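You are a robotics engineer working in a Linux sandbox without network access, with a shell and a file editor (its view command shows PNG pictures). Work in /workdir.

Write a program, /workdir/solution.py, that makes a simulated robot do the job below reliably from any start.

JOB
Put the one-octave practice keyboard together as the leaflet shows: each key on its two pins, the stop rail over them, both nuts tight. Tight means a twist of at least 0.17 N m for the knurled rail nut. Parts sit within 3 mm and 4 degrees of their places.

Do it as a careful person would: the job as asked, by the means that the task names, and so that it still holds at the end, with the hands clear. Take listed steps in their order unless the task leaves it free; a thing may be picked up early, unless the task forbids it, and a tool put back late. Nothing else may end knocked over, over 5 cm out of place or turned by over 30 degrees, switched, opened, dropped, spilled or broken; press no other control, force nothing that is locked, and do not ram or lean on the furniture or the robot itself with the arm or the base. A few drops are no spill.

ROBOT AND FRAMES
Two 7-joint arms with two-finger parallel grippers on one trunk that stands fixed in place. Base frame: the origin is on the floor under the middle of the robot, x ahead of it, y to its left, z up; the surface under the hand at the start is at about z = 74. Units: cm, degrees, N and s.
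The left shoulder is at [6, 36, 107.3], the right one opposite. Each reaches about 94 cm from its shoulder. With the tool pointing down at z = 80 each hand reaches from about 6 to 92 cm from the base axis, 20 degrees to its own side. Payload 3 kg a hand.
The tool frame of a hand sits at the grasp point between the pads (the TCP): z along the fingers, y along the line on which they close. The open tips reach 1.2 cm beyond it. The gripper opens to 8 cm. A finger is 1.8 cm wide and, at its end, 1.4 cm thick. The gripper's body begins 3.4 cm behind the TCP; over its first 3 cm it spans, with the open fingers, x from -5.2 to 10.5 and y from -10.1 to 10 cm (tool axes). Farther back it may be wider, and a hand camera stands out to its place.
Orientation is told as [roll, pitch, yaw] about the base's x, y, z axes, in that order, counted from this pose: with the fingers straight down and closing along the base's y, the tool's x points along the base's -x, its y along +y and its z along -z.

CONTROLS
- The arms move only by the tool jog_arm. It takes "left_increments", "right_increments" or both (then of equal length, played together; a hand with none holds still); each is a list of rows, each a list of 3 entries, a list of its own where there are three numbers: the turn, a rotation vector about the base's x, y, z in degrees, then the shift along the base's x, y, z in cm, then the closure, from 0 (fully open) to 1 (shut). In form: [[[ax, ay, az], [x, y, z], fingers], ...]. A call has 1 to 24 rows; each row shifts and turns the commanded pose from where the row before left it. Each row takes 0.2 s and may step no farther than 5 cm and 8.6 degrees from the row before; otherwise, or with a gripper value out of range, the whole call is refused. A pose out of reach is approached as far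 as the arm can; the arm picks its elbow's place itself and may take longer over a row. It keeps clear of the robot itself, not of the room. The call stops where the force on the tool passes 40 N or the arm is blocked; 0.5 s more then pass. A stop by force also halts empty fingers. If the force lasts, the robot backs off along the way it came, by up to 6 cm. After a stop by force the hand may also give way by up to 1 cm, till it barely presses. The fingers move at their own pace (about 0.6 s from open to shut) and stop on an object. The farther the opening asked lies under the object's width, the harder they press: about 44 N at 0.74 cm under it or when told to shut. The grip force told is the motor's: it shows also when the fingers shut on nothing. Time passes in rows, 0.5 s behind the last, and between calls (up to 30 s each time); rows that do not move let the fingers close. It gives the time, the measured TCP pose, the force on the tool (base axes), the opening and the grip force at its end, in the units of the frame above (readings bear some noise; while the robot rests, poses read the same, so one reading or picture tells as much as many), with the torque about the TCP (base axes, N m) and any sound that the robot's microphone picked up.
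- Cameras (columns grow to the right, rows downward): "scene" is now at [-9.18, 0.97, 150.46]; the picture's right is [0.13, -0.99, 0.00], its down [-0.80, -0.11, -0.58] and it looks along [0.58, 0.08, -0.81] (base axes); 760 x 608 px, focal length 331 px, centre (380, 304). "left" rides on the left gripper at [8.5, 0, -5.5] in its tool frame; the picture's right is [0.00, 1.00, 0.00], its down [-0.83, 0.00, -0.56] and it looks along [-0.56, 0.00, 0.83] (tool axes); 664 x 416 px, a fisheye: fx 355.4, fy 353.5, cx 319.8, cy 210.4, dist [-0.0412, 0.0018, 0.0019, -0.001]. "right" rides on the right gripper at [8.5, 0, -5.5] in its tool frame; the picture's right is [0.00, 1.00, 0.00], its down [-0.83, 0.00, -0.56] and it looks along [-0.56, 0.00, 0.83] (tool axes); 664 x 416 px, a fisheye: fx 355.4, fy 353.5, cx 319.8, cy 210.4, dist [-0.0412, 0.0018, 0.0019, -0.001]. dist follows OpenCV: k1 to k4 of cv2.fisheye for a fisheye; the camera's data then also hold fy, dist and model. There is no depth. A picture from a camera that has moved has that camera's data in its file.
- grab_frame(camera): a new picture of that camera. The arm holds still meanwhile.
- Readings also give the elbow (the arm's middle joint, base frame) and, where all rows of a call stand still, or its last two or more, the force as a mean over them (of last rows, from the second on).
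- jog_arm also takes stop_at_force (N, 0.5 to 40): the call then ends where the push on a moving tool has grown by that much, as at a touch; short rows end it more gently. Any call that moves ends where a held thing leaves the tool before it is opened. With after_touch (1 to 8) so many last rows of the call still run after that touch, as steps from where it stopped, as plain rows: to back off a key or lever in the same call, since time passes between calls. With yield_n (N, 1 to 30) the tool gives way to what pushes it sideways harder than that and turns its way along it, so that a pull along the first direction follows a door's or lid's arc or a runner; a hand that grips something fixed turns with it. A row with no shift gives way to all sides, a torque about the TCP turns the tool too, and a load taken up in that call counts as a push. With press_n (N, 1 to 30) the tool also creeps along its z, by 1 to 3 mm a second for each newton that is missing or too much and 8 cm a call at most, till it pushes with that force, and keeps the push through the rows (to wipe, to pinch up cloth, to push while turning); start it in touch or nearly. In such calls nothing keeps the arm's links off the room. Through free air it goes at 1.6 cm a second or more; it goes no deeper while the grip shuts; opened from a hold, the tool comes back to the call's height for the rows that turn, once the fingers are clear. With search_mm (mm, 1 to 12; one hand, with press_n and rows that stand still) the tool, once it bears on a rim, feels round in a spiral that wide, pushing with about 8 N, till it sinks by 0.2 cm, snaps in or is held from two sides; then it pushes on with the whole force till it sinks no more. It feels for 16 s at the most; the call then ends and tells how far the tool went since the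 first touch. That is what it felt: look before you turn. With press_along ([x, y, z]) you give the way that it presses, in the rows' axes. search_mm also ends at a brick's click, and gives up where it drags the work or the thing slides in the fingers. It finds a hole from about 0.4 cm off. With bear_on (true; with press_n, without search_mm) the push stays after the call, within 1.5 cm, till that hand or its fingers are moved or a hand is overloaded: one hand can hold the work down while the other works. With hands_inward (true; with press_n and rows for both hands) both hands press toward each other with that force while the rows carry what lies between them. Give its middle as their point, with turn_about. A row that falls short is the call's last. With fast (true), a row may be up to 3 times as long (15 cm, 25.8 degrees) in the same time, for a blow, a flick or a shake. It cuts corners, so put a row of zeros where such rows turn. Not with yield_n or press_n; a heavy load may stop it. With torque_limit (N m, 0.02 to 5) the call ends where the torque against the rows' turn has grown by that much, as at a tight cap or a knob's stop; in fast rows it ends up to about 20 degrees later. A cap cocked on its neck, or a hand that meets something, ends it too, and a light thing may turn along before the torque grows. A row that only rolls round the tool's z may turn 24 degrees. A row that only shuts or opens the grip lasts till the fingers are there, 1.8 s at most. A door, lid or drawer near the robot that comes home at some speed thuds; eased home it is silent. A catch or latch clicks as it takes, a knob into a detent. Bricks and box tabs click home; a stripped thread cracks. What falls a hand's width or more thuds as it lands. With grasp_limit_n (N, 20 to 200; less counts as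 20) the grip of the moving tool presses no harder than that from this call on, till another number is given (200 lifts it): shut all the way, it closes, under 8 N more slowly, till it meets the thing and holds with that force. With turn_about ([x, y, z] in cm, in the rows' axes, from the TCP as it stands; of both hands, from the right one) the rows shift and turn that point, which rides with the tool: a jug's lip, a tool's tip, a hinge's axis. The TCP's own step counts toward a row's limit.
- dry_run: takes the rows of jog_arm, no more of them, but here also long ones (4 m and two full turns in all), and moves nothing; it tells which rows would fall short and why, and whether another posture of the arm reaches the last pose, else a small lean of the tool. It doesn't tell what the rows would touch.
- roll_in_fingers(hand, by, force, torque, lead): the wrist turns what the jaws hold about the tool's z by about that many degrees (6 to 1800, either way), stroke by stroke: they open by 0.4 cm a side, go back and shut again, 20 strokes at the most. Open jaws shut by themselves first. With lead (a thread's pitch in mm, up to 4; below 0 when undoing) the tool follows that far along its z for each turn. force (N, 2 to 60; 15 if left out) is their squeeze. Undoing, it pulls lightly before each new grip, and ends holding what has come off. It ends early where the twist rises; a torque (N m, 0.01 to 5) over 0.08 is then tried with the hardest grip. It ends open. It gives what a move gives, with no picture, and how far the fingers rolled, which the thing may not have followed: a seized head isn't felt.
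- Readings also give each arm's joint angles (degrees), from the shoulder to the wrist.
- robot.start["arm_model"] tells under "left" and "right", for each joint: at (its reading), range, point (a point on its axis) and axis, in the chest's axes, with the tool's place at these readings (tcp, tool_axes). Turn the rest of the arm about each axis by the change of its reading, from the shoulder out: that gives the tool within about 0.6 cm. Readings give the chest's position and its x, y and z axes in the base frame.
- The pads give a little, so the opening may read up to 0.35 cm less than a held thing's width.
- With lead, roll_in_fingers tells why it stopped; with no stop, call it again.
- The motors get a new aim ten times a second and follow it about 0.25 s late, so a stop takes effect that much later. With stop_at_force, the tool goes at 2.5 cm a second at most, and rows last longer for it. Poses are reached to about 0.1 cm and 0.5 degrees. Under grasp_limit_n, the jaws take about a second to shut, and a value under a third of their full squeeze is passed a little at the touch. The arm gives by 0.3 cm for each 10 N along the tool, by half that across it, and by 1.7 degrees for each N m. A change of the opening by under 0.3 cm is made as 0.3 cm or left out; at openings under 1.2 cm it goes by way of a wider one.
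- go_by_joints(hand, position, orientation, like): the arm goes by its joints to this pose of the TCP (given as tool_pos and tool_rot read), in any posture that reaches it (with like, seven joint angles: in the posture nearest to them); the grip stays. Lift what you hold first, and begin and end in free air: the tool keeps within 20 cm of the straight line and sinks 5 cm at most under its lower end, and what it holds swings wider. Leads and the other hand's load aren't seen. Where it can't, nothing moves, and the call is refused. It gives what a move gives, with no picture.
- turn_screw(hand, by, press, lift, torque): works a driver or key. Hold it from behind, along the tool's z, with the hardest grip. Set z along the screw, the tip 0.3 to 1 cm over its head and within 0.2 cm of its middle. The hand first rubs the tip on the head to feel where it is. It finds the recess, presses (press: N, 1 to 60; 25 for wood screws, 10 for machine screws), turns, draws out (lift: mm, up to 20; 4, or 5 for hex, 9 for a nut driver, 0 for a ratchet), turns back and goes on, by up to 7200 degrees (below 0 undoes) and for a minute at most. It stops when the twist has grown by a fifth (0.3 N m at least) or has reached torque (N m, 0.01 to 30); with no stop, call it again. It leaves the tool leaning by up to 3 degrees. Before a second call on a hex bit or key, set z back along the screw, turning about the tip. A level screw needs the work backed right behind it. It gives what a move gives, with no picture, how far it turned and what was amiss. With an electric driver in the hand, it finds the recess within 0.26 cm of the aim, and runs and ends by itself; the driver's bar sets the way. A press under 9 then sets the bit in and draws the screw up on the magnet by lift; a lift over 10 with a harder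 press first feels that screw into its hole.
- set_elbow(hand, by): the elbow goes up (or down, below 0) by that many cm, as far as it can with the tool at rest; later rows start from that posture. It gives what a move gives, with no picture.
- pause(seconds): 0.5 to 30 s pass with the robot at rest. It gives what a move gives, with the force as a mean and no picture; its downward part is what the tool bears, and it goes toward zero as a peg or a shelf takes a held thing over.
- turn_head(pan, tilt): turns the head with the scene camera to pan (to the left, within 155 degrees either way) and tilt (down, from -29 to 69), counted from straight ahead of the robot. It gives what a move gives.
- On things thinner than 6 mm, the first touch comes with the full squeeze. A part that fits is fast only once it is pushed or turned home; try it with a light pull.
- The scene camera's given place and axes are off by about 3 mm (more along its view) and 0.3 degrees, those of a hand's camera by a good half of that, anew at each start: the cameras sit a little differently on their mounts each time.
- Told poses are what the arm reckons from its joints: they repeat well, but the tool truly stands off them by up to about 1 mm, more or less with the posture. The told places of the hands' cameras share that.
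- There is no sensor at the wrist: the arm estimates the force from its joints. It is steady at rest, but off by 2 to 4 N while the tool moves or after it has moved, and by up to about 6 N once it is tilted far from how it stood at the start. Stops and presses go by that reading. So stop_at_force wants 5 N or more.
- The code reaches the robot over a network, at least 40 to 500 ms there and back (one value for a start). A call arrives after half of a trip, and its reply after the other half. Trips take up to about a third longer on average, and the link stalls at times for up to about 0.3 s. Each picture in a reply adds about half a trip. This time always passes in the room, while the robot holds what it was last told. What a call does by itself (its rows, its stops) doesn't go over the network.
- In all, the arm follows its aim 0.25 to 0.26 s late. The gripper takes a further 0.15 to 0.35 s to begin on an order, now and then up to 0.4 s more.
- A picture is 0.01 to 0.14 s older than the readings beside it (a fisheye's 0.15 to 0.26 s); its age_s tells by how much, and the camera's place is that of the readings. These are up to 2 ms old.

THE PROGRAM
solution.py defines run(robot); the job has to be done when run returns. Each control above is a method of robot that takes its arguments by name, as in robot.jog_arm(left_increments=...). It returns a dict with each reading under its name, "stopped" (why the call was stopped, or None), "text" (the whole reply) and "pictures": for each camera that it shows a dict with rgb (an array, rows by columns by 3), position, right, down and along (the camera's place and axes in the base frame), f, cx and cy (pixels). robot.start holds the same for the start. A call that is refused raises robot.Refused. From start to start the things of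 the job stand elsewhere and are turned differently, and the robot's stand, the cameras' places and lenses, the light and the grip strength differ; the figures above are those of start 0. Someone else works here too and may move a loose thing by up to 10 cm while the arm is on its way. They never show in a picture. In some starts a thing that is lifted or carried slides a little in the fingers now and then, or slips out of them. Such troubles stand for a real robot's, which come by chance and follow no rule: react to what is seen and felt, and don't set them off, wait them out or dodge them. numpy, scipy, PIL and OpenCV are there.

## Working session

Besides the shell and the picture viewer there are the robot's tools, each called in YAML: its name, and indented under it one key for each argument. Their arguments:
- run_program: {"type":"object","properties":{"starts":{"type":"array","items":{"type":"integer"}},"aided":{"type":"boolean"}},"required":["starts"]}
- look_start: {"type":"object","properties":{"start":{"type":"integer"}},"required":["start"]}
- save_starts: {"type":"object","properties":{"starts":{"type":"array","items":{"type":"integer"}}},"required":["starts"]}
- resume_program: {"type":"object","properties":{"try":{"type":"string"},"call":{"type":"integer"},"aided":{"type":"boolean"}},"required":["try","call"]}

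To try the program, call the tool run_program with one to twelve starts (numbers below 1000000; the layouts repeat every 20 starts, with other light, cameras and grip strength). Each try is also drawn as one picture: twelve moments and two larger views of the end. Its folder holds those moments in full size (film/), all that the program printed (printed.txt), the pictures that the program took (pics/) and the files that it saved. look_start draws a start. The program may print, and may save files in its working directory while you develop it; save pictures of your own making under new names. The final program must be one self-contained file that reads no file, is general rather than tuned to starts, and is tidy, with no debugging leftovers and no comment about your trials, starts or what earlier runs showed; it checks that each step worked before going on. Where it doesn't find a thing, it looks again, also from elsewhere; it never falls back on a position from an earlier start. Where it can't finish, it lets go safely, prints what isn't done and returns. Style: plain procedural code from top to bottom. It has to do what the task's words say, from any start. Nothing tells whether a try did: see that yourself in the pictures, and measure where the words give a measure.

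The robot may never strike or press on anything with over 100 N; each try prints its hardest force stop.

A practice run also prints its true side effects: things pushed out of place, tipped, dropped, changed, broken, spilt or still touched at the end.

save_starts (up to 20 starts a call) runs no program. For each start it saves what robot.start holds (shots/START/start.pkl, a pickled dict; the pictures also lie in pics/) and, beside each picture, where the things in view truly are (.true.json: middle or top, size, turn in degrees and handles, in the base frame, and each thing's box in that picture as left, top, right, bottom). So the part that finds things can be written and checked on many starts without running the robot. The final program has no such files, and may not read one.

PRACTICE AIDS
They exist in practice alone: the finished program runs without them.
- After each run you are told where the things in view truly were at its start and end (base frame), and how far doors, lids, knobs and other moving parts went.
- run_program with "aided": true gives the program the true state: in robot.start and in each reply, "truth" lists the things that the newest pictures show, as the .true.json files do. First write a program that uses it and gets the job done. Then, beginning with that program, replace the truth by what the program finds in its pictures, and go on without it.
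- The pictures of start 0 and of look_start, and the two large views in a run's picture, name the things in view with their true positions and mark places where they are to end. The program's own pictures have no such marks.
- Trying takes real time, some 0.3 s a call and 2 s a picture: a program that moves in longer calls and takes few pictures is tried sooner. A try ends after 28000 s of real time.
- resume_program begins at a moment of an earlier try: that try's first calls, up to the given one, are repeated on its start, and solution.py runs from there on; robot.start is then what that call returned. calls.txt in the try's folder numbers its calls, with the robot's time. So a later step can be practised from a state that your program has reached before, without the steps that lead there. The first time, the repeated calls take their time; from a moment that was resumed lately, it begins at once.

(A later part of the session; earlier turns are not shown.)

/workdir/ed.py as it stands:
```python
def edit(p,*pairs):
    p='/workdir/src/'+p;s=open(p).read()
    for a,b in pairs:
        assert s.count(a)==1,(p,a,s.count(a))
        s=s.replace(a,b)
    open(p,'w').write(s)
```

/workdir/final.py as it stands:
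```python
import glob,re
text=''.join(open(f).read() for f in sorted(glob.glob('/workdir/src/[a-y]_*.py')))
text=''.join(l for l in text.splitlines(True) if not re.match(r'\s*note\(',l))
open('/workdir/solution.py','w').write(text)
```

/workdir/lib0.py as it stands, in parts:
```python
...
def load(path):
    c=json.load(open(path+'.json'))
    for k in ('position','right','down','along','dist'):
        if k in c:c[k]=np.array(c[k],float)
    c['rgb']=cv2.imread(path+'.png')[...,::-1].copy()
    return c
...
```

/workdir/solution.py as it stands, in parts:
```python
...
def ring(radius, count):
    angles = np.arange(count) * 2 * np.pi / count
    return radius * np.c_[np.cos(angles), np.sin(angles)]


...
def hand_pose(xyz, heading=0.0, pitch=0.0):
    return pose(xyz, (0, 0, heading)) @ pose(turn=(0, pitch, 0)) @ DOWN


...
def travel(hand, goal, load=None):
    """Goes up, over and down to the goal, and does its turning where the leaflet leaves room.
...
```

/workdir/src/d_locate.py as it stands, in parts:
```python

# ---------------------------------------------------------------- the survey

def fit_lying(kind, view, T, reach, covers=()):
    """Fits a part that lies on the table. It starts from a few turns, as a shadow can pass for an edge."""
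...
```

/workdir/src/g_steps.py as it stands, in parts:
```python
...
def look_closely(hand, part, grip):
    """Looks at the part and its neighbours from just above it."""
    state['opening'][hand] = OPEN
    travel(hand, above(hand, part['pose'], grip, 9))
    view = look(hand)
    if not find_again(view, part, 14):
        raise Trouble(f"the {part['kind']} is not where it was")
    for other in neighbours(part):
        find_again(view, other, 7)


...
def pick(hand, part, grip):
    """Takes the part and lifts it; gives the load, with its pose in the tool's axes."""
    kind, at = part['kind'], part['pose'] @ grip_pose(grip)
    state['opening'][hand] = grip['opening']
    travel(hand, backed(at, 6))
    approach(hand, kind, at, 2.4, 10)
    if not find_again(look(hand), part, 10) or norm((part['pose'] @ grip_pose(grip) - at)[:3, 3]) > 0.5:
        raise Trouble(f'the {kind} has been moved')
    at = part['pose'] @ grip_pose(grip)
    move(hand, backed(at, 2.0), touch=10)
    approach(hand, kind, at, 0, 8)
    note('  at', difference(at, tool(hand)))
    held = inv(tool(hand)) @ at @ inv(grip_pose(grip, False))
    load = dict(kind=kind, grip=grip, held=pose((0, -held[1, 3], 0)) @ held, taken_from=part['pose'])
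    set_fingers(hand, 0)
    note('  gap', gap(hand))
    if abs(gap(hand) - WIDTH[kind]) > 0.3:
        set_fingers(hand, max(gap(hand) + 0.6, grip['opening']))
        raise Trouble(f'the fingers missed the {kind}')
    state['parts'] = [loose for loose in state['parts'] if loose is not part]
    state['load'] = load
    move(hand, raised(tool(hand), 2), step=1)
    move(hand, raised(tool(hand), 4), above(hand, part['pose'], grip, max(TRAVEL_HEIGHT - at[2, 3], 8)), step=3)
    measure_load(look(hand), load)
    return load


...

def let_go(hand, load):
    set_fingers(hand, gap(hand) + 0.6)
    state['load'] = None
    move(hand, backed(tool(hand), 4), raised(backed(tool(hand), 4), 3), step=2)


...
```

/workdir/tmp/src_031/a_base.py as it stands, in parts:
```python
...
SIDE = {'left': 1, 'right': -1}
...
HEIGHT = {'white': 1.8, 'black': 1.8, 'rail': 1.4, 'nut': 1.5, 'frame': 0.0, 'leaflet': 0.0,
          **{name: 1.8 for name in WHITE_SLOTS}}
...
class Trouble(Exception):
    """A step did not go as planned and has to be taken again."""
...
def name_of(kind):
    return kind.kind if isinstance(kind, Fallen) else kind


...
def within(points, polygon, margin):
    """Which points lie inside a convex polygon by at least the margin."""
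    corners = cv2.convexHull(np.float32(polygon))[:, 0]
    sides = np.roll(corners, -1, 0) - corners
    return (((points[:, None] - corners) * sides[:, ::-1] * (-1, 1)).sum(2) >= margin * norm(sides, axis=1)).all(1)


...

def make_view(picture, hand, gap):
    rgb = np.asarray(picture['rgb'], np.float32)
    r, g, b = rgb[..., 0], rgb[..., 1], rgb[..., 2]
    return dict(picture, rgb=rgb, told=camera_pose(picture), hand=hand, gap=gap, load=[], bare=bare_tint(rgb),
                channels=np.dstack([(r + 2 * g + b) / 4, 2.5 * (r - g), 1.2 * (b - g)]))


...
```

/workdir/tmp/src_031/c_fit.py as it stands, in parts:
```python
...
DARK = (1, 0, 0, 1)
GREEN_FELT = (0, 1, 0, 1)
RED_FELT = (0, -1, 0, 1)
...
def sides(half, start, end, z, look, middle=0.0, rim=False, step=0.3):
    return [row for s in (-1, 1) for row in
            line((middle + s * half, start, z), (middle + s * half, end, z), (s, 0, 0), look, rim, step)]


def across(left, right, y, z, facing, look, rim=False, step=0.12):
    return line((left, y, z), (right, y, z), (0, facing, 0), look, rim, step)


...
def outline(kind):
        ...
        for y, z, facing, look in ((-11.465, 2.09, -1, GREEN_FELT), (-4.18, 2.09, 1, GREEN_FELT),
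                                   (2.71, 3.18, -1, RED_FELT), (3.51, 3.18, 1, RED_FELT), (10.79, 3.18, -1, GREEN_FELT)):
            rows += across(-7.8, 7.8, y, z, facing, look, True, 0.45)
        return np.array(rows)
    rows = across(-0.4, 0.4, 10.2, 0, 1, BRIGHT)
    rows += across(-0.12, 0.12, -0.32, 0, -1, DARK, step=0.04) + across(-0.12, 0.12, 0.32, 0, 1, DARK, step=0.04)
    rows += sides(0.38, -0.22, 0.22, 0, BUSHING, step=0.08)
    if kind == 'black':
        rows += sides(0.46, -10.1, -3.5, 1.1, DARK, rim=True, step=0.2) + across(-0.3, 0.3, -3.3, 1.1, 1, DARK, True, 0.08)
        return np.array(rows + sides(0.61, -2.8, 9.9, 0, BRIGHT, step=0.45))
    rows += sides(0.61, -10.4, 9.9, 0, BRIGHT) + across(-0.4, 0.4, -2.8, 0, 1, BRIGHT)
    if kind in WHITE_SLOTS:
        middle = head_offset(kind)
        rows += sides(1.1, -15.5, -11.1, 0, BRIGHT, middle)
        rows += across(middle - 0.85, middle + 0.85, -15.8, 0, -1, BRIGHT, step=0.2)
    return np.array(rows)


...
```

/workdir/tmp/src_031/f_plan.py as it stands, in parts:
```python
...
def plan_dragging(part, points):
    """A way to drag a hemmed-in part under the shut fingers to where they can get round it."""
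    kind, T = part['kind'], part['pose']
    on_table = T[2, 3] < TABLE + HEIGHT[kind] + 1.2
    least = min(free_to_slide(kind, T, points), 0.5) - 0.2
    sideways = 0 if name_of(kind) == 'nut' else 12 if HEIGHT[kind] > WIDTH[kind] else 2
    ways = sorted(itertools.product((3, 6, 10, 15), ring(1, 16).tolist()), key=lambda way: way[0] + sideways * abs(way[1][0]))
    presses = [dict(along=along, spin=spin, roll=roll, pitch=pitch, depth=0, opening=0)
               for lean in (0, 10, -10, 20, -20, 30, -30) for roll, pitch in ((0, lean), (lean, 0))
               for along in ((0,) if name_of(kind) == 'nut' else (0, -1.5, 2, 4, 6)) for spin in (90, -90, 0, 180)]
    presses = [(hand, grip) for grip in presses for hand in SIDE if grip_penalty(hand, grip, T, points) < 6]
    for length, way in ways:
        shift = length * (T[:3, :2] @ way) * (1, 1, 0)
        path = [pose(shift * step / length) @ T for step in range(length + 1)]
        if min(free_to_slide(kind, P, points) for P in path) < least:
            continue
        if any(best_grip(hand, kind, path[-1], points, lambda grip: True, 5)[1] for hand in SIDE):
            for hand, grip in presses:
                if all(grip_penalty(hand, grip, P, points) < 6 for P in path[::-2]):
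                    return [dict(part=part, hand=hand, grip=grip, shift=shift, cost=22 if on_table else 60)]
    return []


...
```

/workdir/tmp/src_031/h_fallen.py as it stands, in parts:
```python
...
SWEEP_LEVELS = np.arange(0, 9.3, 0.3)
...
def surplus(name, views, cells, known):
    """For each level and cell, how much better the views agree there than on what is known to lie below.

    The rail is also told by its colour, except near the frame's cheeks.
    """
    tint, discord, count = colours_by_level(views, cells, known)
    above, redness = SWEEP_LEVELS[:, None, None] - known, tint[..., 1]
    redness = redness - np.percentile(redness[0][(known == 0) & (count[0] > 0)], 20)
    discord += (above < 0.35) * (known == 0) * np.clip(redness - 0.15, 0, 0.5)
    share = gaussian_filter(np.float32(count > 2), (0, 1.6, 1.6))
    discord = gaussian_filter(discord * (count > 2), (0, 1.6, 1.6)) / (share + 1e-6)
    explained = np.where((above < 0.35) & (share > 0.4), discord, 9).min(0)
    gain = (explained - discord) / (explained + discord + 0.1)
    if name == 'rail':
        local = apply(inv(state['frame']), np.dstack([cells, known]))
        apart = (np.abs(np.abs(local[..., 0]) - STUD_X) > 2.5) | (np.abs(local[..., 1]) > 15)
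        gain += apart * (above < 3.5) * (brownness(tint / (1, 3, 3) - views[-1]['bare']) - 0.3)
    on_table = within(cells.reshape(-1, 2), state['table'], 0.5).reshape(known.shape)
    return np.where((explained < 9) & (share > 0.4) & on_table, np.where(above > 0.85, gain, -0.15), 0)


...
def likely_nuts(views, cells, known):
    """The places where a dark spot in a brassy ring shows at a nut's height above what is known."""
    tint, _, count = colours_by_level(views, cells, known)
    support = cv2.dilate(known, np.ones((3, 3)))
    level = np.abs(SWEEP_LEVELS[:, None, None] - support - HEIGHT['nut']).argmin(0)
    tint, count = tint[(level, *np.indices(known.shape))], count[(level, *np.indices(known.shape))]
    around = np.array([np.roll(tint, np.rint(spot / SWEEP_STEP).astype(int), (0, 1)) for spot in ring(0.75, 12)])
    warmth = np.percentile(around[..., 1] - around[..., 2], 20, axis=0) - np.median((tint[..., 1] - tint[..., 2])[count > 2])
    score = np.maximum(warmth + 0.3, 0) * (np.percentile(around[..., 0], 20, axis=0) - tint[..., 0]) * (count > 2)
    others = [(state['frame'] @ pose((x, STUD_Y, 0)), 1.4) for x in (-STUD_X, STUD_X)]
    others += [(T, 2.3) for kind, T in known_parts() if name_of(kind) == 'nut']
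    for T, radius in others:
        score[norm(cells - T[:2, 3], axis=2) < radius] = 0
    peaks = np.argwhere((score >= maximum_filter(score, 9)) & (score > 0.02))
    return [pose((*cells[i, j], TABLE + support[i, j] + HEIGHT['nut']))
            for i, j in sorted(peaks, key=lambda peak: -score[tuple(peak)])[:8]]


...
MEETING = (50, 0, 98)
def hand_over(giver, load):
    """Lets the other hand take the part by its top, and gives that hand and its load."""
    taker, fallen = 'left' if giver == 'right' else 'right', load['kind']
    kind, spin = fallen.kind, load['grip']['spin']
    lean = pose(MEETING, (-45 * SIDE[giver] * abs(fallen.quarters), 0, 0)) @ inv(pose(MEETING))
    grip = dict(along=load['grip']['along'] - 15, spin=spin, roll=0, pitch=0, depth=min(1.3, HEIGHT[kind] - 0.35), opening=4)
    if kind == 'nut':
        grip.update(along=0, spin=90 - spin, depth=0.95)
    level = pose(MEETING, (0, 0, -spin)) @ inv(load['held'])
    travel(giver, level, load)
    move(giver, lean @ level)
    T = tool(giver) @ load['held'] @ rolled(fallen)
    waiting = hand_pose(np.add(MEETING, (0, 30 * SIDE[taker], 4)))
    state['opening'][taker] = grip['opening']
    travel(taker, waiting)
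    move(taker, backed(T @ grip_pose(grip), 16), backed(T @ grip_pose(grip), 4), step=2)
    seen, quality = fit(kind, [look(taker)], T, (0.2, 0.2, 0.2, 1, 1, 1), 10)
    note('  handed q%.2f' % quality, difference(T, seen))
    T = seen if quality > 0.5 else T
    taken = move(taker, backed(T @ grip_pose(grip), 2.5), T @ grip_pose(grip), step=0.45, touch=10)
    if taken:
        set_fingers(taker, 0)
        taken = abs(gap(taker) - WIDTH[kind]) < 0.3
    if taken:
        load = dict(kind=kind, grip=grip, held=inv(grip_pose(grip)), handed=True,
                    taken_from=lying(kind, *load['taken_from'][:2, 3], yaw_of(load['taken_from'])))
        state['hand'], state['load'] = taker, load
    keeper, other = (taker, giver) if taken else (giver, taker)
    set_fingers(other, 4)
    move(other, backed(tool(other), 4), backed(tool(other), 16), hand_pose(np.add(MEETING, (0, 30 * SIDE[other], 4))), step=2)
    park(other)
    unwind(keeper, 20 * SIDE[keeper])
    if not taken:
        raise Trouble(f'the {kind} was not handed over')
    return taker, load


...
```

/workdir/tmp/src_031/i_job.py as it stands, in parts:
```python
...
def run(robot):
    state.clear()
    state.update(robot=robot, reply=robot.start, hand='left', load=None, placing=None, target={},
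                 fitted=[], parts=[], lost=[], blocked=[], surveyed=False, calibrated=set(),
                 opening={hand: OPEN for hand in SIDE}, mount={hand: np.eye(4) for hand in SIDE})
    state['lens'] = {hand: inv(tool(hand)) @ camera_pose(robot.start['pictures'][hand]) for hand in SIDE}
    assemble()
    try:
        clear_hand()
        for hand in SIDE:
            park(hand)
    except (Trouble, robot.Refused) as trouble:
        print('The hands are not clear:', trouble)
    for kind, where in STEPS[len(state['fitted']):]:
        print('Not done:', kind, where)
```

```bash
cd /workdir && python - <<'E'
from ed import edit
import re
def sub(f,fn):
    p='/workdir/src/'+f;s=open(p).read();t=fn(s);assert t!=s,f;open(p,'w').write(t)
edit('a_base.py',
("""    sides = np.roll(corners, -1, 0) - corners
    return (((points[:, None] - corners) * sides[:, ::-1] * (-1, 1)).sum(2) >= margin * norm(sides, axis=1)).all(1)
""","""    edges = np.roll(corners, -1, 0) - corners
    return (((points[:, None] - corners) * edges[:, ::-1] * (-1, 1)).sum(2) >= margin * norm(edges, axis=1)).all(1)
"""),
("def make_view(picture, hand, gap):","def make_view(picture, hand, opening):"),
("hand=hand, gap=gap, load=[]","hand=hand, gap=opening, load=[]"))
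sub('c_fit.py',lambda s:re.sub(r'\blook\b','contrast',s))
edit('c_fit.py',
("""        for y, z, facing, contrast in ((-11.465, 2.09, -1, GREEN_FELT), (-4.18, 2.09, 1, GREEN_FELT),
                                   (2.71, 3.18, -1, RED_FELT), (3.51, 3.18, 1, RED_FELT), (10.79, 3.18, -1, GREEN_FELT)):
            rows += across(-7.8, 7.8, y, z, facing, contrast, True, 0.45)
""","""        for felt in ((-11.465, 2.09, -1, GREEN_FELT), (-4.18, 2.09, 1, GREEN_FELT), (2.71, 3.18, -1, RED_FELT),
                     (3.51, 3.18, 1, RED_FELT), (10.79, 3.18, -1, GREEN_FELT)):
            rows += across(-7.8, 7.8, *felt, True, 0.45)
"""),
("""        rows += sides(0.46, -10.1, -3.5, 1.1, DARK, rim=True, step=0.2) + across(-0.3, 0.3, -3.3, 1.1, 1, DARK, True, 0.08)
""","""        rows += sides(0.46, -10.1, -3.5, 1.1, DARK, rim=True, step=0.2)
        rows += across(-0.3, 0.3, -3.3, 1.1, 1, DARK, True, 0.08)
"""))
sub('d_locate.py',lambda s:re.sub(r'\bnear\(','beside(',s).replace('beside(','close_to('))
edit('d_locate.py',
("""    for kind, anchors, least in (('frame', close_to(classes['brown', 1.7], 24) & coarse, 0.35),
                                 ('leaflet', close_to(classes['pale', 0.0], 1) & close_to(classes['green', 0.0], 1), 0.45)):
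""","""    paper_edge = close_to(classes['pale', 0.0], 1) & close_to(classes['green', 0.0], 1)
    for kind, anchors, least in (('frame', close_to(classes['brown', 1.7], 24) & coarse, 0.35),
                                 ('leaflet', paper_edge, 0.45)):
"""),
("\n# ---------------------------------------------------------------- the survey\n","\n\n# ---------------------------------------------------------------- reading the table\n"))
edit('f_plan.py',
("""    ways = sorted(itertools.product((3, 6, 10, 15), ring(1, 16).tolist()), key=lambda way: way[0] + sideways * abs(way[1][0]))
""","""    ways = sorted(itertools.product((3, 6, 10, 15), ring(1, 16).tolist()),
                  key=lambda way: way[0] + sideways * abs(way[1][0]))
"""))
edit('h_fallen.py',
("""    warmth = np.percentile(around[..., 1] - around[..., 2], 20, axis=0) - np.median((tint[..., 1] - tint[..., 2])[count > 2])
""","""    usual = np.median((tint[..., 1] - tint[..., 2])[count > 2])
    warmth = np.percentile(around[..., 1] - around[..., 2], 20, axis=0) - usual
"""),
("""    grip = dict(along=load['grip']['along'] - 15, spin=spin, roll=0, pitch=0, depth=min(1.3, HEIGHT[kind] - 0.35), opening=4)
""","""    grip = dict(along=load['grip']['along'] - 15, spin=spin, roll=0, pitch=0,
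                depth=min(1.3, HEIGHT[kind] - 0.35), opening=4)
"""),
("""    waiting = hand_pose(np.add(MEETING, (0, 30 * SIDE[taker], 4)))
""","""    waiting = {hand: hand_pose(np.add(MEETING, (0, 30 * SIDE[hand], 4))) for hand in SIDE}
"""),
("travel(taker, waiting)","travel(taker, waiting[taker])"),
("hand_pose(np.add(MEETING, (0, 30 * SIDE[other], 4))), step=2)","waiting[other], step=2)"),
("    above, redness = SWEEP_LEVELS","    over, redness = SWEEP_LEVELS"),
("discord += (above < 0.35)","discord += (over < 0.35)"),
("np.where((above < 0.35) &","np.where((over < 0.35) &"),
("apart * (above < 3.5)","apart * (over < 3.5)"),
("np.where(above > 0.85,","np.where(over > 0.85,"))
sub('g_steps.py',lambda s:s.replace('let_go(hand, load)','let_go(hand)'))
sub('i_job.py',lambda s:s.replace('let_go(hand, load)','let_go(hand)'))
edit('g_steps.py',
("""raise Trouble(f"the {part['kind']} is not where it was")""","""raise Trouble(f"the {name_of(part['kind'])} is not where it was")"""),
("raise Trouble(f'the {kind} has been moved')","raise Trouble(f'the {name_of(kind)} has been moved')"),
("raise Trouble(f'the fingers missed the {kind}')","raise Trouble(f'the fingers missed the {name_of(kind)}')"))
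edit('i_job.py',("print('Not done:', kind, where)","print(f'Not done: fitting the {kind} at place {where}')"))
E
grep -n "contrast" src/c_fit.py | cut -c1-140; python final.py && python -m py_compile solution.py; awk 'length>120{print FILENAME":"FNR": "$0}' solution.py; grep -n -B3 -A2 "^# -----" solution.py | grep -vE "^[0-9]+-(def|[A-Z_]+ =|    )" | head -5; grep -nE "#" solution.py | grep -v "# ------" | cut -c1-150
```

```text
14:def line(start, end, outward, contrast, rim=False, step=0.3):
15:    """Rows of point, direction, outward, contrast and whether it only shows as a silhouette."""
18:    return [[*point, *along, *outward, *contrast, rim] for point in np.linspace(start, end, count)]
21:def circle(centre, radius, contrast, count, rim=False):
22:    return [[centre[0] + radius * c, centre[1] + radius * s, centre[2], -s, c, 0, c, s, 0, *contrast, rim]
26:def sides(half, start, end, z, contrast, middle=0.0, rim=False, step=0.3):
28:            line((middle + s * half, start, z), (middle + s * half, end, z), (s, 0, 0), contrast, rim, step)]
31:def across(left, right, y, z, facing, contrast, rim=False, step=0.12):
32:    return line((left, y, z), (right, y, z), (0, facing, 0), contrast, rim, step)
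15-from scipy.optimize import linear_sum_assignment
16-from scipy.spatial.transform import Rotation
17-
18:# ---------------------------------------------------------------- the robot
19-
27:# Frame axes: x to the treble, y to the back, z up from the table.
28:# A part's origin lies on its top face; a key's is at its balance hole, with y towards the tail.
45:# The kind of a part that has fallen also tells by how many quarter turns about its y axis it lies over.
46:# Its origin then lies on whichever face is up.
347:# Across an edge, going outward: which channels change, and whether the sign is known.
```

```bash
cd /workdir && cp -r src tmp/src_034 && cp solution.py tmp/solution_034.py && md5sum solution.py
```

```text
2009b3332af1fab46669a91376e932ce  solution.py
```

run_program:
  starts: [100,101,102,103,104,105,106,107,108,109,110,111]

```text
start 100: the program ran to its end; ended at 1417 s after 563 calls; force stops 0; side effects: none; picture: runs/034_start100/film.png
truly, at the start (base frame, cm): keyboard frame middle [45.4, 0.9, 78.0], turned -89.0 degrees; yellow-dotted white key middle [44.4, 17.6, 74.9], turned -85.0 degrees; black key middle [55.1, 23.3, 75.4], turned -84.0 degrees; blue-dotted white key middle [45.2, 28.9, 74.9], turned -89.0 degrees; red-dotted white key middle [43.1, 35.7, 74.9], turned -91.0 degrees; black key middle [48.2, 39.9, 75.4], turned -90.0 degrees; green-dotted white key middle [45.2, 54.3, 74.9], turned -152.0 degrees; black key middle [47.1, -13.0, 75.4], turned -90.0 degrees; purple-dotted white key middle [53.8, -47.4, 74.9], turned 93.0 degrees; black key middle [45.9, -22.1, 75.4], turned -86.0 degrees; orange-dotted white key middle [63.3, -30.5, 74.9], turned -171.0 degrees; black key middle [40.4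, -31.1, 75.4], turned -83.0 degrees; teal-dotted white key middle [44.9, -37.7, 74.9], turned -83.0 degrees; key stop rail middle [73.1, 36.8, 74.7], turned -45.0 degrees; knurled rail nut middle [54.5, -26.6, 74.7], turned 169.0 degrees; knurled rail nut middle [54.9, -17.3, 74.7], turned 33.0 degrees
truly, at the end (base frame, cm): keyboard frame middle [45.3, 0.7, 78.0], turned -89.0 degrees; yellow-dotted white key middle [45.7, 3.1, 78.2], turned -89.0 degrees; black key middle [48.3, 0.1, 78.7], turned -89.0 degrees; blue-dotted white key middle [45.7, -3.9, 78.2], turned -89.0 degrees; red-dotted white key middle [45.5, 7.8, 78.2], turned -89.0 degrees; black key middle [48.1, 6.9, 78.7], turned -89.0 degrees; green-dotted white key middle [45.7, 0.8, 78.2], turned -89.0 degrees; black key middle [48.4, -5.4, 78.7], turned -89.0 degrees; purple-dotted white key middle [45.8, -6.3, 78.2], turned -89.0 degrees; black key middle [48.3, -2.6, 78.7], turned -89.0 degrees; orange-dotted white key middle [45.6, 5.5, 78.2], turned -89.0 degrees; black key middle [48.2, 4.2, 78.7], turned -89.0 degrees; teal-dotted white key middle [45.7, -1.6, 78.2], turned -89.0 degrees; key stop rail middle [46.3, 0.7, 80.0], turned -89.0 degrees; knurled rail nut middle [46.1, 10.7, 81.4], turned -172.0 degrees; knurled rail nut middle [46.5, -9.1, 81.4], turned -113.0 degrees
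Trying again: the A has been moved
Trying again: the fingers met something on the way to the A
Trying again: the fingers met something on the way to the A

start 101: the program ran to its end; ended at 1229 s after 525 calls; force stops 0; side effects: none; picture: runs/034_start101/film.png
truly, at the start (base frame, cm): keyboard frame middle [53.7, 3.0, 78.0], turned 87.0 degrees; yellow-dotted white key middle [49.0, 19.4, 74.9], turned -86.0 degrees; black key middle [76.1, 21.1, 75.4], turned 159.0 degrees; blue-dotted white key middle [50.8, 26.5, 74.9], turned -97.0 degrees; red-dotted white key middle [46.9, 33.1, 74.9], turned -95.0 degrees; black key middle [45.0, 40.3, 75.4], turned -92.0 degrees; green-dotted white key middle [53.7, 53.3, 74.9], turned -136.0 degrees; black key middle [44.2, -13.6, 75.4], turned -95.0 degrees; purple-dotted white key middle [65.2, -19.0, 74.9], turned 93.0 degrees; black key middle [50.1, -24.8, 75.4], turned -88.0 degrees; orange-dotted white key middle [50.6, -29.1, 74.9], turned -90.0 degrees; black key middle [44.1, -34.7, 75.4], turned 89.0 degrees; teal-dotted white key middle [44.5, -46.8, 74.9], turned 47.0 degrees; key stop rail middle [68.1, 29.1, 74.7], turned 92.0 degrees; knurled rail nut middle [70.7, -39.9, 74.7], turned -53.0 degrees; knurled rail nut middle [72.8, -2.4, 74.7], turned -80.0 degrees
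truly, at the end (base frame, cm): keyboard frame middle [53.5, 3.0, 78.0], turned 86.0 degrees; yellow-dotted white key middle [53.0, 0.7, 78.2], turned 86.0 degrees; black key middle [50.7, 6.6, 78.7], turned 86.0 degrees; blue-dotted white key middle [53.4, 7.7, 78.2], turned 86.0 degrees; red-dotted white key middle [52.7, -4.0, 78.2], turned 86.0 degrees; black key middle [50.1, -2.9, 78.7], turned 86.0 degrees; green-dotted white key middle [53.1, 2.9, 78.2], turned 86.0 degrees; black key middle [50.9, 9.3, 78.7], turned 86.0 degrees; purple-dotted white key middle [53.6, 10.1, 78.2], turned 86.0 degrees; black key middle [50.6, 3.9, 78.7], turned 86.0 degrees; orange-dotted white key middle [52.8, -1.7, 78.2], turned 86.0 degrees; black key middle [50.3, -0.2, 78.7], turned 86.0 degrees; teal-dotted white key middle [53.3, 5.3, 78.2], turned 86.0 degrees; key stop rail middle [52.4, 3.0, 80.0], turned -94.0 degrees; knurled rail nut middle [51.9, -6.8, 81.4], turned -162.0 degrees; knurled rail nut middle [53.2, 12.9, 81.4], turned -168.0 degrees
Trying again: the C has been moved

start 102: the program ran to its end; ended at 1643 s after 970 calls; force stops 0; side effects: none; picture: runs/034_start102/film.png
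truly, at the start (base frame, cm): keyboard frame middle [52.1, -8.0, 78.0], turned -89.0 degrees; yellow-dotted white key middle [51.3, 7.9, 74.9], turned -90.0 degrees; black key middle [58.1, 13.4, 75.4], turned -94.0 degrees; blue-dotted white key middle [51.5, 19.8, 74.9], turned -92.0 degrees; red-dotted white key middle [51.3, 25.7, 74.9], turned -87.0 degrees; black key middle [52.1, 29.8, 75.4], turned -90.0 degrees; green-dotted white key middle [49.8, 34.8, 74.9], turned -89.0 degrees; black key middle [72.7, -17.9, 75.4], turned 163.0 degrees; purple-dotted white key middle [53.2, -23.9, 74.9], turned -95.0 degrees; black key middle [47.0, -56.2, 75.4], turned 72.0 degrees; orange-dotted white key middle [51.2, -41.6, 74.9], turned -92.0 degrees; black key middle [56.2, -33.6, 75.4], turned -109.0 degrees; teal-dotted white key middle [56.6, -48.0, 74.9], turned -86.0 degrees; key stop rail middle [57.9, 42.2, 74.7], turned 169.0 degrees; knurled rail nut middle [74.6, 8.3, 74.7], turned -22.0 degrees; knurled rail nut middle [72.7, -35.5, 74.7], turned -12.0 degrees
truly, at the end (base frame, cm): keyboard frame middle [52.1, -8.1, 78.0], turned -89.0 degrees; yellow-dotted white key middle [52.4, -5.8, 78.2], turned -89.0 degrees; black key middle [55.2, -11.5, 78.7], turned -89.0 degrees; blue-dotted white key middle [52.6, -12.8, 78.2], turned -89.0 degrees; red-dotted white key middle [52.4, -1.1, 78.2], turned -89.0 degrees; black key middle [55.2, -8.7, 78.7], turned -89.0 degrees; green-dotted white key middle [52.5, -8.0, 78.2], turned -89.0 degrees; black key middle [55.3, -14.2, 78.7], turned -89.0 degrees; purple-dotted white key middle [52.6, -15.1, 78.2], turned -89.0 degrees; black key middle [55.1, -1.9, 78.7], turned -89.0 degrees; orange-dotted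 white key middle [52.5, -3.4, 78.2], turned -89.0 degrees; black key middle [55.1, -4.6, 78.7], turned -89.0 degrees; teal-dotted white key middle [52.6, -10.4, 78.2], turned -89.0 degrees; key stop rail middle [53.4, -8.0, 81.6], turned -88.0 degrees; knurled rail nut middle [74.6, 8.3, 74.7], turned -22.0 degrees; knurled rail nut middle [72.7, -35.5, 74.7], turned -12.0 degrees
Trying again: the left arm was stopped: stopped in row 4 (left hand): the held thing left the tool; the commanded pose is now the measured one
Trying again: the F has been moved
Trying again: the rail is not seated
Trying again: no way to take the rail
Trying again: no way to take the rail
Trying again: no way to take the rail
Trying again: no way to take the rail
Trying again: no way to take the rail
Trying again: no way to take the rail
Trying again: no way to take the rail
Trying again: no way to take the rail
Trying again: no way to take the rail
Not done: fitting the rail at place 0
Not done: fitting the nut at place -1
Not done: fitting the nut at place 1

start 103: the program ran to its end; ended at 1005 s after 477 calls; force stops 0; side effects: none; picture: runs/034_start103/film.png
truly, at the start (base frame, cm): keyboard frame middle [53.3, -5.9, 78.0], turned -89.0 degrees; yellow-dotted white key middle [78.6, 10.8, 74.9], turned -179.0 degrees; black key middle [57.6, 13.4, 75.4], turned -91.0 degrees; blue-dotted white key middle [55.7, 19.1, 74.9], turned -96.0 degrees; red-dotted white key middle [52.3, 25.4, 74.9], turned -89.0 degrees; black key middle [52.9, 34.1, 75.4], turned -92.0 degrees; green-dotted white key middle [52.0, 42.3, 74.9], turned 105.0 degrees; black key middle [59.8, -54.3, 75.4], turned 93.0 degrees; purple-dotted white key middle [64.6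, -23.4, 74.9], turned -88.0 degrees; black key middle [66.6, -30.0, 75.4], turned -102.0 degrees; orange-dotted white key middle [58.2, -40.0, 74.9], turned -101.0 degrees; black key middle [57.8, -46.0, 75.4], turned 89.0 degrees; teal-dotted white key middle [54.5, -49.3, 74.9], turned -90.0 degrees; key stop rail middle [72.8, 20.7, 74.7], turned -88.0 degrees; knurled rail nut middle [82.8, -46.4, 74.7], turned 180.0 degrees; knurled rail nut middle [77.6, -9.6, 74.7], turned 90.0 degrees
truly, at the end (base frame, cm): keyboard frame middle [53.2, -5.9, 78.0], turned -89.0 degrees; yellow-dotted white key middle [53.4, -3.5, 78.2], turned -89.0 degrees; black key middle [56.3, -9.2, 78.7], turned -89.0 degrees; blue-dotted white key middle [53.7, -10.6, 78.2], turned -88.0 degrees; red-dotted white key middle [53.4, 1.1, 78.2], turned -89.0 degrees; black key middle [56.1, 0.3, 78.7], turned -89.0 degrees; green-dotted white key middle [53.6, -5.8, 78.2], turned -89.0 degrees; black key middle [56.3, -12.0, 78.7], turned -88.0 degrees; purple-dotted white key middle [53.8, -12.9, 78.2], turned -88.0 degrees; black key middle [56.2, -2.4, 78.7], turned -89.0 degrees; orange-dotted white key middle [53.5, -1.2, 78.2], turned -89.0 degrees; black key middle [56.2, -6.6, 78.7], turned -89.0 degrees; teal-dotted white key middle [53.7, -8.3, 78.2], turned -89.0 degrees; key stop rail middle [54.3, -5.9, 80.0], turned -89.0 degrees; knurled rail nut middle [54.0, 4.0, 81.4], turned -133.0 degrees; knurled rail nut middle [54.4, -15.8, 81.4], turned -54.0 degrees
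Trying again: the fingers met something on the way to the G

start 104: the program ran to its end; ended at 1321 s after 562 calls; force stops 0; side effects: none; picture: runs/034_start104/film.png
truly, at the start (base frame, cm): keyboard frame middle [61.6, 13.9, 78.0], turned -90.0 degrees; yellow-dotted white key middle [66.0, 31.9, 74.9], turned -75.0 degrees; black key middle [84.7, 38.8, 75.4], turned 2.0 degrees; blue-dotted white key middle [58.7, 39.6, 74.9], turned -87.0 degrees; red-dotted white key middle [56.6, 45.0, 74.9], turned -90.0 degrees; black key middle [60.2, 49.0, 75.4], turned -90.0 degrees; green-dotted white key middle [60.7, 54.2, 74.9], turned 87.0 degrees; black key middle [66.6, -2.6, 75.4], turned 100.0 degrees; purple-dotted white key middle [61.7, -8.9, 74.9], turned -89.0 degrees; black key middle [68.9, -15.8, 75.4], turned -88.0 degrees; orange-dotted white key middle [64.6, -19.8, 74.9], turned -89.0 degrees; black key middle [68.5, -34.7, 75.4], turned 114.0 degrees; teal-dotted white key middle [62.3, -25.6, 74.9], turned -94.0 degrees; key stop rail middle [68.9, 60.0, 74.7], turned -177.0 degrees; knurled rail nut middle [85.4, -13.0, 74.7], turned 108.0 degrees; knurled rail nut middle [80.1, 6.8, 74.7], turned 170.0 degrees
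truly, at the end (base frame, cm): keyboard frame middle [61.5, 13.9, 78.0], turned -90.0 degrees; yellow-dotted white key middle [61.8, 16.2, 78.2], turned -90.0 degrees; black key middle [64.5, 17.3, 78.7], turned -90.0 degrees; blue-dotted white key middle [61.9, 9.2, 78.2], turned -90.0 degrees; red-dotted white key middle [61.9, 21.0, 78.2], turned -90.0 degrees; black key middle [64.4, 20.1, 78.7], turned -90.0 degrees; green-dotted white key middle [61.9, 14.0, 78.2], turned -90.0 degrees; black key middle [64.4, 7.7, 78.7], turned -89.0 degrees; purple-dotted white key middle [61.9, 6.9, 78.2], turned -90.0 degrees; black key middle [64.5, 13.3, 78.7], turned -89.0 degrees; orange-dotted white key middle [61.9, 18.6, 78.2], turned -90.0 degrees; black key middle [64.6, 10.5, 78.7], turned -90.0 degrees; teal-dotted white key middle [61.9, 11.5, 78.2], turned -90.0 degrees; key stop rail middle [62.5, 13.9, 80.0], turned 90.0 degrees; knurled rail nut middle [62.5, 23.8, 81.4], turned 141.0 degrees; knurled rail nut middle [62.6, 4.0, 81.4], turned 78.0 degrees
Trying again: the B has been moved
Trying again: the nut is not to be made out in the fingers

start 105: the program ran to its end; ended at 1564 s after 852 calls; force stops 0; side effects: none; picture: runs/034_start105/film.png
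truly, at the start (base frame, cm): keyboard frame middle [54.3, 3.5, 78.0], turned -89.0 degrees; yellow-dotted white key middle [53.0, 19.9, 74.9], turned -84.0 degrees; black key middle [80.0, 6.3, 75.4], turned -10.0 degrees; blue-dotted white key middle [52.7, 28.0, 74.9], turned -87.0 degrees; red-dotted white key middle [58.0, 35.6, 74.9], turned -92.0 degrees; black key middle [55.1, 40.9, 75.4], turned -96.0 degrees; green-dotted white key middle [55.7, 50.2, 74.9], turned 68.0 degrees; black key middle [61.9, -11.5, 75.4], turned -84.0 degrees; purple-dotted white key middle [55.6, -17.3, 74.9], turned -89.0 degrees; black key middle [63.4, -23.5, 75.4], turned -96.0 degrees; orange-dotted white key middle [66.0, -28.7, 74.9], turned -93.0 degrees; black key middle [51.3, -35.6, 75.4], turned -95.0 degrees; teal-dotted white key middle [60.1, -43.1, 74.9], turned -88.0 degrees; key stop rail middle [80.4, 37.1, 74.7], turned -64.0 degrees; knurled rail nut middle [70.4, -34.8, 74.7], turned -107.0 degrees; knurled rail nut middle [73.5, -2.1, 74.7], turned 39.0 degrees
truly, at the end (base frame, cm): keyboard frame middle [54.1, 3.4, 78.0], turned -90.0 degrees; yellow-dotted white key middle [54.5, 5.8, 78.2], turned -89.0 degrees; black key middle [57.2, -2.7, 78.7], turned -90.0 degrees; blue-dotted white key middle [54.6, -1.3, 78.2], turned -90.0 degrees; red-dotted white key middle [54.4, 10.4, 78.2], turned -90.0 degrees; black key middle [56.9, 9.6, 78.7], turned -90.0 degrees; green-dotted white key middle [54.6, 3.5, 78.2], turned -90.0 degrees; black key middle [57.2, 0.0, 78.7], turned -89.0 degrees; purple-dotted white key middle [54.6, -3.7, 78.2], turned -90.0 degrees; black key middle [57.2, 2.8, 78.7], turned -90.0 degrees; orange-dotted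 white key middle [54.4, 8.1, 78.2], turned -90.0 degrees; black key middle [57.1, 6.9, 78.7], turned -89.0 degrees; teal-dotted white key middle [54.6, 1.1, 78.2], turned -89.0 degrees; key stop rail middle [55.2, 3.4, 80.0], turned -90.0 degrees; knurled rail nut middle [55.1, 13.3, 81.4], turned -71.0 degrees; knurled rail nut middle [55.2, -6.5, 81.4], turned 137.0 degrees
Trying again: the right arm was stopped: stopped in row 4 (right hand): the held thing left the tool; the commanded pose is now the measured one
Trying again: the black does not go into its place
Trying again: the black does not go into its place

start 106: the program ran to its end; ended at 1102 s after 448 calls; force stops 0; side effects: none; picture: runs/034_start106/film.png
truly, at the start (base frame, cm): keyboard frame middle [56.0, 3.8, 78.0], turned -93.0 degrees; yellow-dotted white key middle [56.6, 19.9, 74.9], turned -94.0 degrees; black key middle [57.1, 24.2, 75.4], turned -90.0 degrees; blue-dotted white key middle [52.4, 30.5, 74.9], turned -100.0 degrees; red-dotted white key middle [89.2, 39.0, 74.9], turned 162.0 degrees; black key middle [57.5, 39.0, 75.4], turned -85.0 degrees; green-dotted white key middle [49.7, 54.9, 74.9], turned -163.0 degrees; black key middle [56.3, -11.7, 75.4], turned 90.0 degrees; purple-dotted white key middle [78.6, -40.5, 74.9], turned -22.0 degrees; black key middle [68.2, -16.5, 75.4], turned -90.0 degrees; orange-dotted white key middle [55.6, -23.8, 74.9], turned 92.0 degrees; black key middle [51.4, -35.6, 75.4], turned -86.0 degrees; teal-dotted white key middle [59.1, -47.2, 74.9], turned -119.0 degrees; key stop rail middle [79.5, 31.7, 74.7], turned -89.0 degrees; knurled rail nut middle [79.6, -11.8, 74.7], turned -15.0 degrees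; knurled rail nut middle [74.7, 0.2, 74.7], turned 135.0 degrees
truly, at the end (base frame, cm): keyboard frame middle [55.9, 3.8, 78.0], turned -93.0 degrees; yellow-dotted white key middle [56.4, 6.1, 78.2], turned -93.0 degrees; black key middle [58.8, 0.2, 78.7], turned -93.0 degrees; blue-dotted white key middle [56.1, -0.9, 78.2], turned -93.0 degrees; red-dotted white key middle [56.7, 10.8, 78.2], turned -93.0 degrees; black key middle [59.3, 9.8, 78.7], turned -93.0 degrees; green-dotted white key middle [56.3, 3.8, 78.2], turned -93.0 degrees; black key middle [58.6, -2.5, 78.7], turned -93.0 degrees; purple-dotted white key middle [55.9, -3.3, 78.2], turned -93.0 degrees; black key middle [58.8, 2.9, 78.7], turned -93.0 degrees; orange-dotted white key middle [56.6, 8.4, 78.2], turned -94.0 degrees; black key middle [59.1, 7.0, 78.7], turned -93.0 degrees; teal-dotted white key middle [56.2, 1.4, 78.2], turned -93.0 degrees; key stop rail middle [56.9, 3.8, 80.0], turned 87.0 degrees; knurled rail nut middle [57.5, 13.6, 81.4], turned 31.0 degrees; knurled rail nut middle [56.4, -6.2, 81.4], turned -151.0 degrees

start 107: the program ran to its end; ended at 1299 s after 633 calls; force stops 0; side effects: none; picture: runs/034_start107/film.png
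truly, at the start (base frame, cm): keyboard frame middle [53.7, 10.0, 78.0], turned -91.0 degrees; yellow-dotted white key middle [54.5, 24.3, 74.9], turned -90.0 degrees; black key middle [57.1, 29.2, 75.4], turned -90.0 degrees; blue-dotted white key middle [54.6, 33.5, 74.9], turned -88.0 degrees; red-dotted white key middle [55.5, 39.6, 74.9], turned -92.0 degrees; black key middle [83.0, 45.8, 75.4], turned 115.0 degrees; green-dotted white key middle [53.0, 45.3, 74.9], turned -96.0 degrees; black key middle [55.5, -9.7, 75.4], turned -92.0 degrees; purple-dotted white key middle [58.9, -13.6, 74.9], turned -91.0 degrees; black key middle [61.7, -18.5, 75.4], turned -92.0 degrees; orange-dotted white key middle [53.3, -23.7, 74.9], turned -85.0 degrees; black key middle [57.1, -28.8, 75.4], turned -90.0 degrees; teal-dotted white key middle [56.1, -42.7, 74.9], turned -34.0 degrees; key stop rail middle [73.6, 14.0, 74.7], turned 102.0 degrees; knurled rail nut middle [69.1, -6.8, 74.7], turned 95.0 degrees; knurled rail nut middle [76.7, -9.0, 74.7], turned 7.0 degrees
truly, at the end (base frame, cm): keyboard frame middle [53.6, 9.9, 78.0], turned -90.0 degrees; yellow-dotted white key middle [54.0, 12.3, 78.2], turned -91.0 degrees; black key middle [56.6, 6.5, 78.7], turned -90.0 degrees; blue-dotted white key middle [54.0, 5.3, 78.2], turned -90.0 degrees; red-dotted white key middle [54.0, 17.0, 78.2], turned -91.0 degrees; black key middle [56.6, 16.0, 78.7], turned -90.0 degrees; green-dotted white key middle [54.0, 10.0, 78.2], turned -91.0 degrees; black key middle [56.5, 3.8, 78.7], turned -90.0 degrees; purple-dotted white key middle [53.9, 2.9, 78.2], turned -90.0 degrees; black key middle [56.6, 9.2, 78.7], turned -91.0 degrees; orange-dotted white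 key middle [54.0, 14.6, 78.2], turned -91.0 degrees; black key middle [56.6, 13.3, 78.7], turned -90.0 degrees; teal-dotted white key middle [54.0, 7.6, 78.2], turned -90.0 degrees; key stop rail middle [54.6, 9.9, 80.0], turned 89.0 degrees; knurled rail nut middle [54.5, 0.0, 81.4], turned -56.0 degrees; knurled rail nut middle [54.7, 19.8, 81.4], turned 31.0 degrees
Trying again: the B has been moved
Trying again: the left arm was stopped: stopped in row 3 (left hand): the held thing left the tool; the commanded pose is now the measured one
Trying again: the right arm was stopped: stopped in row 4 (right hand): the held thing left the tool; the commanded pose is now the measured one

start 108: the program ran to its end; ended at 1109 s after 451 calls; force stops 0; side effects: none; picture: runs/034_start108/film.png
truly, at the start (base frame, cm): keyboard frame middle [58.3, 7.4, 78.0], turned -92.0 degrees; yellow-dotted white key middle [79.6, 0.1, 74.9], turned -5.0 degrees; black key middle [56.0, 29.4, 75.4], turned -88.0 degrees; blue-dotted white key middle [51.9, 35.9, 74.9], turned -100.0 degrees; red-dotted white key middle [56.3, 49.1, 74.9], turned 72.0 degrees; black key middle [80.8, 47.9, 75.4], turned 169.0 degrees; green-dotted white key middle [57.9, 61.3, 74.9], turned -107.0 degrees; black key middle [64.0, -10.3, 75.4], turned -87.0 degrees; purple-dotted white key middle [60.7, -14.6, 74.9], turned 89.0 degrees; black key middle [59.0, -18.8, 75.4], turned -89.0 degrees; orange-dotted white key middle [52.9, -23.8, 74.9], turned -94.0 degrees; black key middle [54.0, -30.7, 75.4], turned -90.0 degrees; teal-dotted white key middle [54.7, -42.7, 74.9], turned -69.0 degrees; key stop rail middle [67.5, 24.2, 74.7], turned 178.0 degrees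; knurled rail nut middle [85.4, -21.9, 74.7], turned -8.0 degrees; knurled rail nut middle [74.4, -20.8, 74.7], turned -52.0 degrees
truly, at the end (base frame, cm): keyboard frame middle [58.2, 7.4, 78.0], turned -92.0 degrees; yellow-dotted white key middle [58.6, 9.8, 78.2], turned -92.0 degrees; black key middle [61.2, 6.6, 78.7], turned -92.0 degrees; blue-dotted white key middle [58.5, 2.7, 78.2], turned -91.0 degrees; red-dotted white key middle [58.8, 14.4, 78.2], turned -92.0 degrees; black key middle [61.4, 13.5, 78.7], turned -92.0 degrees; green-dotted white key middle [58.6, 7.5, 78.2], turned -92.0 degrees; black key middle [61.0, 1.2, 78.7], turned -91.0 degrees; purple-dotted white key middle [58.4, 0.4, 78.2], turned -92.0 degrees; black key middle [61.1, 3.9, 78.7], turned -92.0 degrees; orange-dotted white key middle [58.7, 12.1, 78.2], turned -92.0 degrees; black key middle [61.3, 10.7, 78.7], turned -92.0 degrees; teal-dotted white key middle [58.6, 5.0, 78.2], turned -92.0 degrees; key stop rail middle [59.1, 7.3, 80.0], turned -92.0 degrees; knurled rail nut middle [58.9, -2.5, 81.4], turned -146.0 degrees; knurled rail nut middle [59.5, 17.3, 81.4], turned -37.0 degrees

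start 109: the program ran to its end; ended at 1310 s after 565 calls; force stops 0; side effects: none; picture: runs/034_start109/film.png
truly, at the start (base frame, cm): keyboard frame middle [48.7, -7.5, 78.0], turned -86.0 degrees; yellow-dotted white key middle [42.9, 13.5, 74.9], turned -87.0 degrees; black key middle [54.0, 40.9, 75.4], turned 88.0 degrees; blue-dotted white key middle [45.7, 19.7, 74.9], turned -92.0 degrees; red-dotted white key middle [45.9, 25.7, 74.9], turned -89.0 degrees; black key middle [47.1, 29.8, 75.4], turned -90.0 degrees; green-dotted white key middle [44.7, 33.9, 74.9], turned -88.0 degrees; black key middle [47.6, -22.9, 75.4], turned -90.0 degrees; purple-dotted white key middle [44.3, -27.1, 74.9], turned -88.0 degrees; black key middle [48.8, -31.0, 75.4], turned -91.0 degrees; orange-dotted white key middle [42.6, -37.7, 74.9], turned -93.0 degrees; black key middle [46.2, -51.5, 75.4], turned -54.0 degrees; teal-dotted white key middle [69.9, -28.0, 74.9], turned 0.0 degrees; key stop rail middle [64.0, 25.2, 74.7], turned -103.0 degrees; knurled rail nut middle [63.7, -46.9, 74.7], turned -133.0 degrees; knurled rail nut middle [60.9, -36.5, 74.7], turned 6.0 degrees
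truly, at the end (base frame, cm): keyboard frame middle [48.6, -7.5, 78.0], turned -86.0 degrees; yellow-dotted white key middle [48.8, -5.2, 78.2], turned -86.0 degrees; black key middle [51.4, -3.9, 78.7], turned -86.0 degrees; blue-dotted white key middle [49.3, -12.2, 78.2], turned -86.0 degrees; red-dotted white key middle [48.6, -0.5, 78.2], turned -86.0 degrees; black key middle [51.8, -10.8, 78.7], turned -86.0 degrees; green-dotted white key middle [49.0, -7.4, 78.2], turned -86.0 degrees; black key middle [51.9, -13.5, 78.7], turned -86.0 degrees; purple-dotted white key middle [49.5, -14.6, 78.2], turned -86.0 degrees; black key middle [51.7, -8.0, 78.7], turned -86.0 degrees; orange-dotted white key middle [48.7, -2.9, 78.2], turned -87.0 degrees; black key middle [51.3, -1.2, 78.7], turned -86.0 degrees; teal-dotted white key middle [49.1, -9.8, 78.2], turned -86.0 degrees; key stop rail middle [49.6, -7.5, 80.0], turned -87.0 degrees; knurled rail nut middle [49.0, 2.4, 81.4], turned -84.0 degrees; knurled rail nut middle [50.2, -17.3, 81.4], turned -130.0 degrees
Trying again: the left arm was stopped: stopped in row 4 (left hand): the held thing left the tool; the commanded pose is now the measured one
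Trying again: the left arm was stopped: stopped in row 4 (left hand): the held thing left the tool; the commanded pose is now the measured one

start 110: the program ran to its end; ended at 1127 s after 462 calls; force stops 0; side effects: none; picture: runs/034_start110/film.png
truly, at the start (base frame, cm): keyboard frame middle [60.0, -8.8, 78.0], turned -88.0 degrees; yellow-dotted white key middle [59.6, 6.7, 74.9], turned -85.0 degrees; black key middle [62.3, 13.5, 75.4], turned -91.0 degrees; blue-dotted white key middle [59.5, 19.5, 74.9], turned -90.0 degrees; red-dotted white key middle [58.5, 24.9, 74.9], turned -92.0 degrees; black key middle [57.6, 34.5, 75.4], turned -81.0 degrees; green-dotted white key middle [60.8, 46.0, 74.9], turned 90.0 degrees; black key middle [62.1, -23.0, 75.4], turned -90.0 degrees; purple-dotted white key middle [57.1, -26.9, 74.9], turned -91.0 degrees; black key middle [89.9, -35.6, 75.4], turned 72.0 degrees; orange-dotted white key middle [60.0, -39.9, 74.9], turned -93.0 degrees; black key middle [64.7, -32.5, 75.4], turned 85.0 degrees; teal-dotted white key middle [61.7, -55.4, 74.9], turned 61.0 degrees; key stop rail middle [76.5, 22.9, 74.7], turned -94.0 degrees; knurled rail nut middle [82.1, -44.8, 74.7], turned 83.0 degrees; knurled rail nut middle [77.5, -49.7, 74.7], turned 119.0 degrees
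truly, at the end (base frame, cm): keyboard frame middle [59.9, -8.7, 78.0], turned -88.0 degrees; yellow-dotted white key middle [60.2, -6.3, 78.2], turned -88.0 degrees; black key middle [62.9, -9.2, 78.7], turned -88.0 degrees; blue-dotted white key middle [60.4, -13.3, 78.2], turned -88.0 degrees; red-dotted white key middle [60.0, -1.6, 78.2], turned -88.0 degrees; black key middle [62.7, -2.4, 78.7], turned -88.0 degrees; green-dotted white key middle [60.3, -8.6, 78.2], turned -88.0 degrees; black key middle [63.2, -14.7, 78.7], turned -88.0 degrees; purple-dotted white key middle [60.5, -15.7, 78.2], turned -88.0 degrees; black key middle [63.0, -12.0, 78.7], turned -88.0 degrees; orange-dotted white key middle [60.1, -4.0, 78.2], turned -88.0 degrees; black key middle [62.8, -5.2, 78.7], turned -88.0 degrees; teal-dotted white key middle [60.4, -11.0, 78.2], turned -88.0 degrees; key stop rail middle [61.0, -8.7, 80.0], turned -88.0 degrees; knurled rail nut middle [61.3, -18.5, 81.4], turned -51.0 degrees; knurled rail nut middle [60.5, 1.2, 81.4], turned 168.0 degrees

start 111: the program ran to its end; ended at 1127 s after 568 calls; force stops 0; side effects: none; picture: runs/034_start111/film.png
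truly, at the start (base frame, cm): keyboard frame middle [54.5, 6.4, 78.0], turned -96.0 degrees; yellow-dotted white key middle [64.9, 22.7, 74.9], turned 89.0 degrees; black key middle [49.5, 42.2, 75.4], turned -91.0 degrees; blue-dotted white key middle [53.2, 34.4, 74.9], turned -86.0 degrees; red-dotted white key middle [54.5, 39.1, 74.9], turned -90.0 degrees; black key middle [56.5, 46.2, 75.4], turned -83.0 degrees; green-dotted white key middle [56.6, 55.7, 74.9], turned 83.0 degrees; black key middle [82.5, -30.1, 75.4], turned -20.0 degrees; purple-dotted white key middle [55.0, -9.4, 74.9], turned -90.0 degrees; black key middle [59.5, -18.7, 75.4], turned -99.0 degrees; orange-dotted white key middle [60.6, -24.9, 74.9], turned -93.0 degrees; black key middle [57.1, -28.8, 75.4], turned -90.0 degrees; teal-dotted white key middle [67.3, -42.5, 74.9], turned -37.0 degrees; key stop rail middle [72.6, 39.1, 74.7], turned 103.0 degrees; knurled rail nut middle [74.5, 7.5, 74.7], turned 142.0 degrees; knurled rail nut middle [54.0, -35.6, 74.7], turned -64.0 degrees
truly, at the end (base frame, cm): keyboard frame middle [54.5, 6.4, 78.0], turned -96.0 degrees; yellow-dotted white key middle [55.0, 8.7, 78.2], turned -96.0 degrees; black key middle [57.8, 9.5, 78.7], turned -96.0 degrees; blue-dotted white key middle [54.4, 1.7, 78.2], turned -96.0 degrees; red-dotted white key middle [55.6, 13.3, 78.2], turned -96.0 degrees; black key middle [58.1, 12.2, 78.7], turned -96.0 degrees; green-dotted white key middle [54.9, 6.5, 78.2], turned -96.0 degrees; black key middle [56.9, 0.0, 78.7], turned -96.0 degrees; purple-dotted white key middle [54.2, -0.6, 78.2], turned -96.0 degrees; black key middle [57.2, 2.7, 78.7], turned -96.0 degrees; orange-dotted white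 key middle [55.3, 11.0, 78.2], turned -96.0 degrees; black key middle [57.4, 5.4, 78.7], turned -96.0 degrees; teal-dotted white key middle [54.7, 4.1, 78.2], turned -96.0 degrees; key stop rail middle [55.6, 6.3, 80.0], turned -96.0 degrees; knurled rail nut middle [54.5, -3.6, 81.4], turned -146.0 degrees; knurled rail nut middle [56.5, 16.1, 81.4], turned -34.0 degrees
Trying again: the left arm was stopped: stopped in row 6 (left hand): the held thing left the tool; the commanded pose is now the measured one
Trying again: the right arm was stopped: stopped in row 4 (right hand): the held thing left the tool; the commanded pose is now the measured one
```

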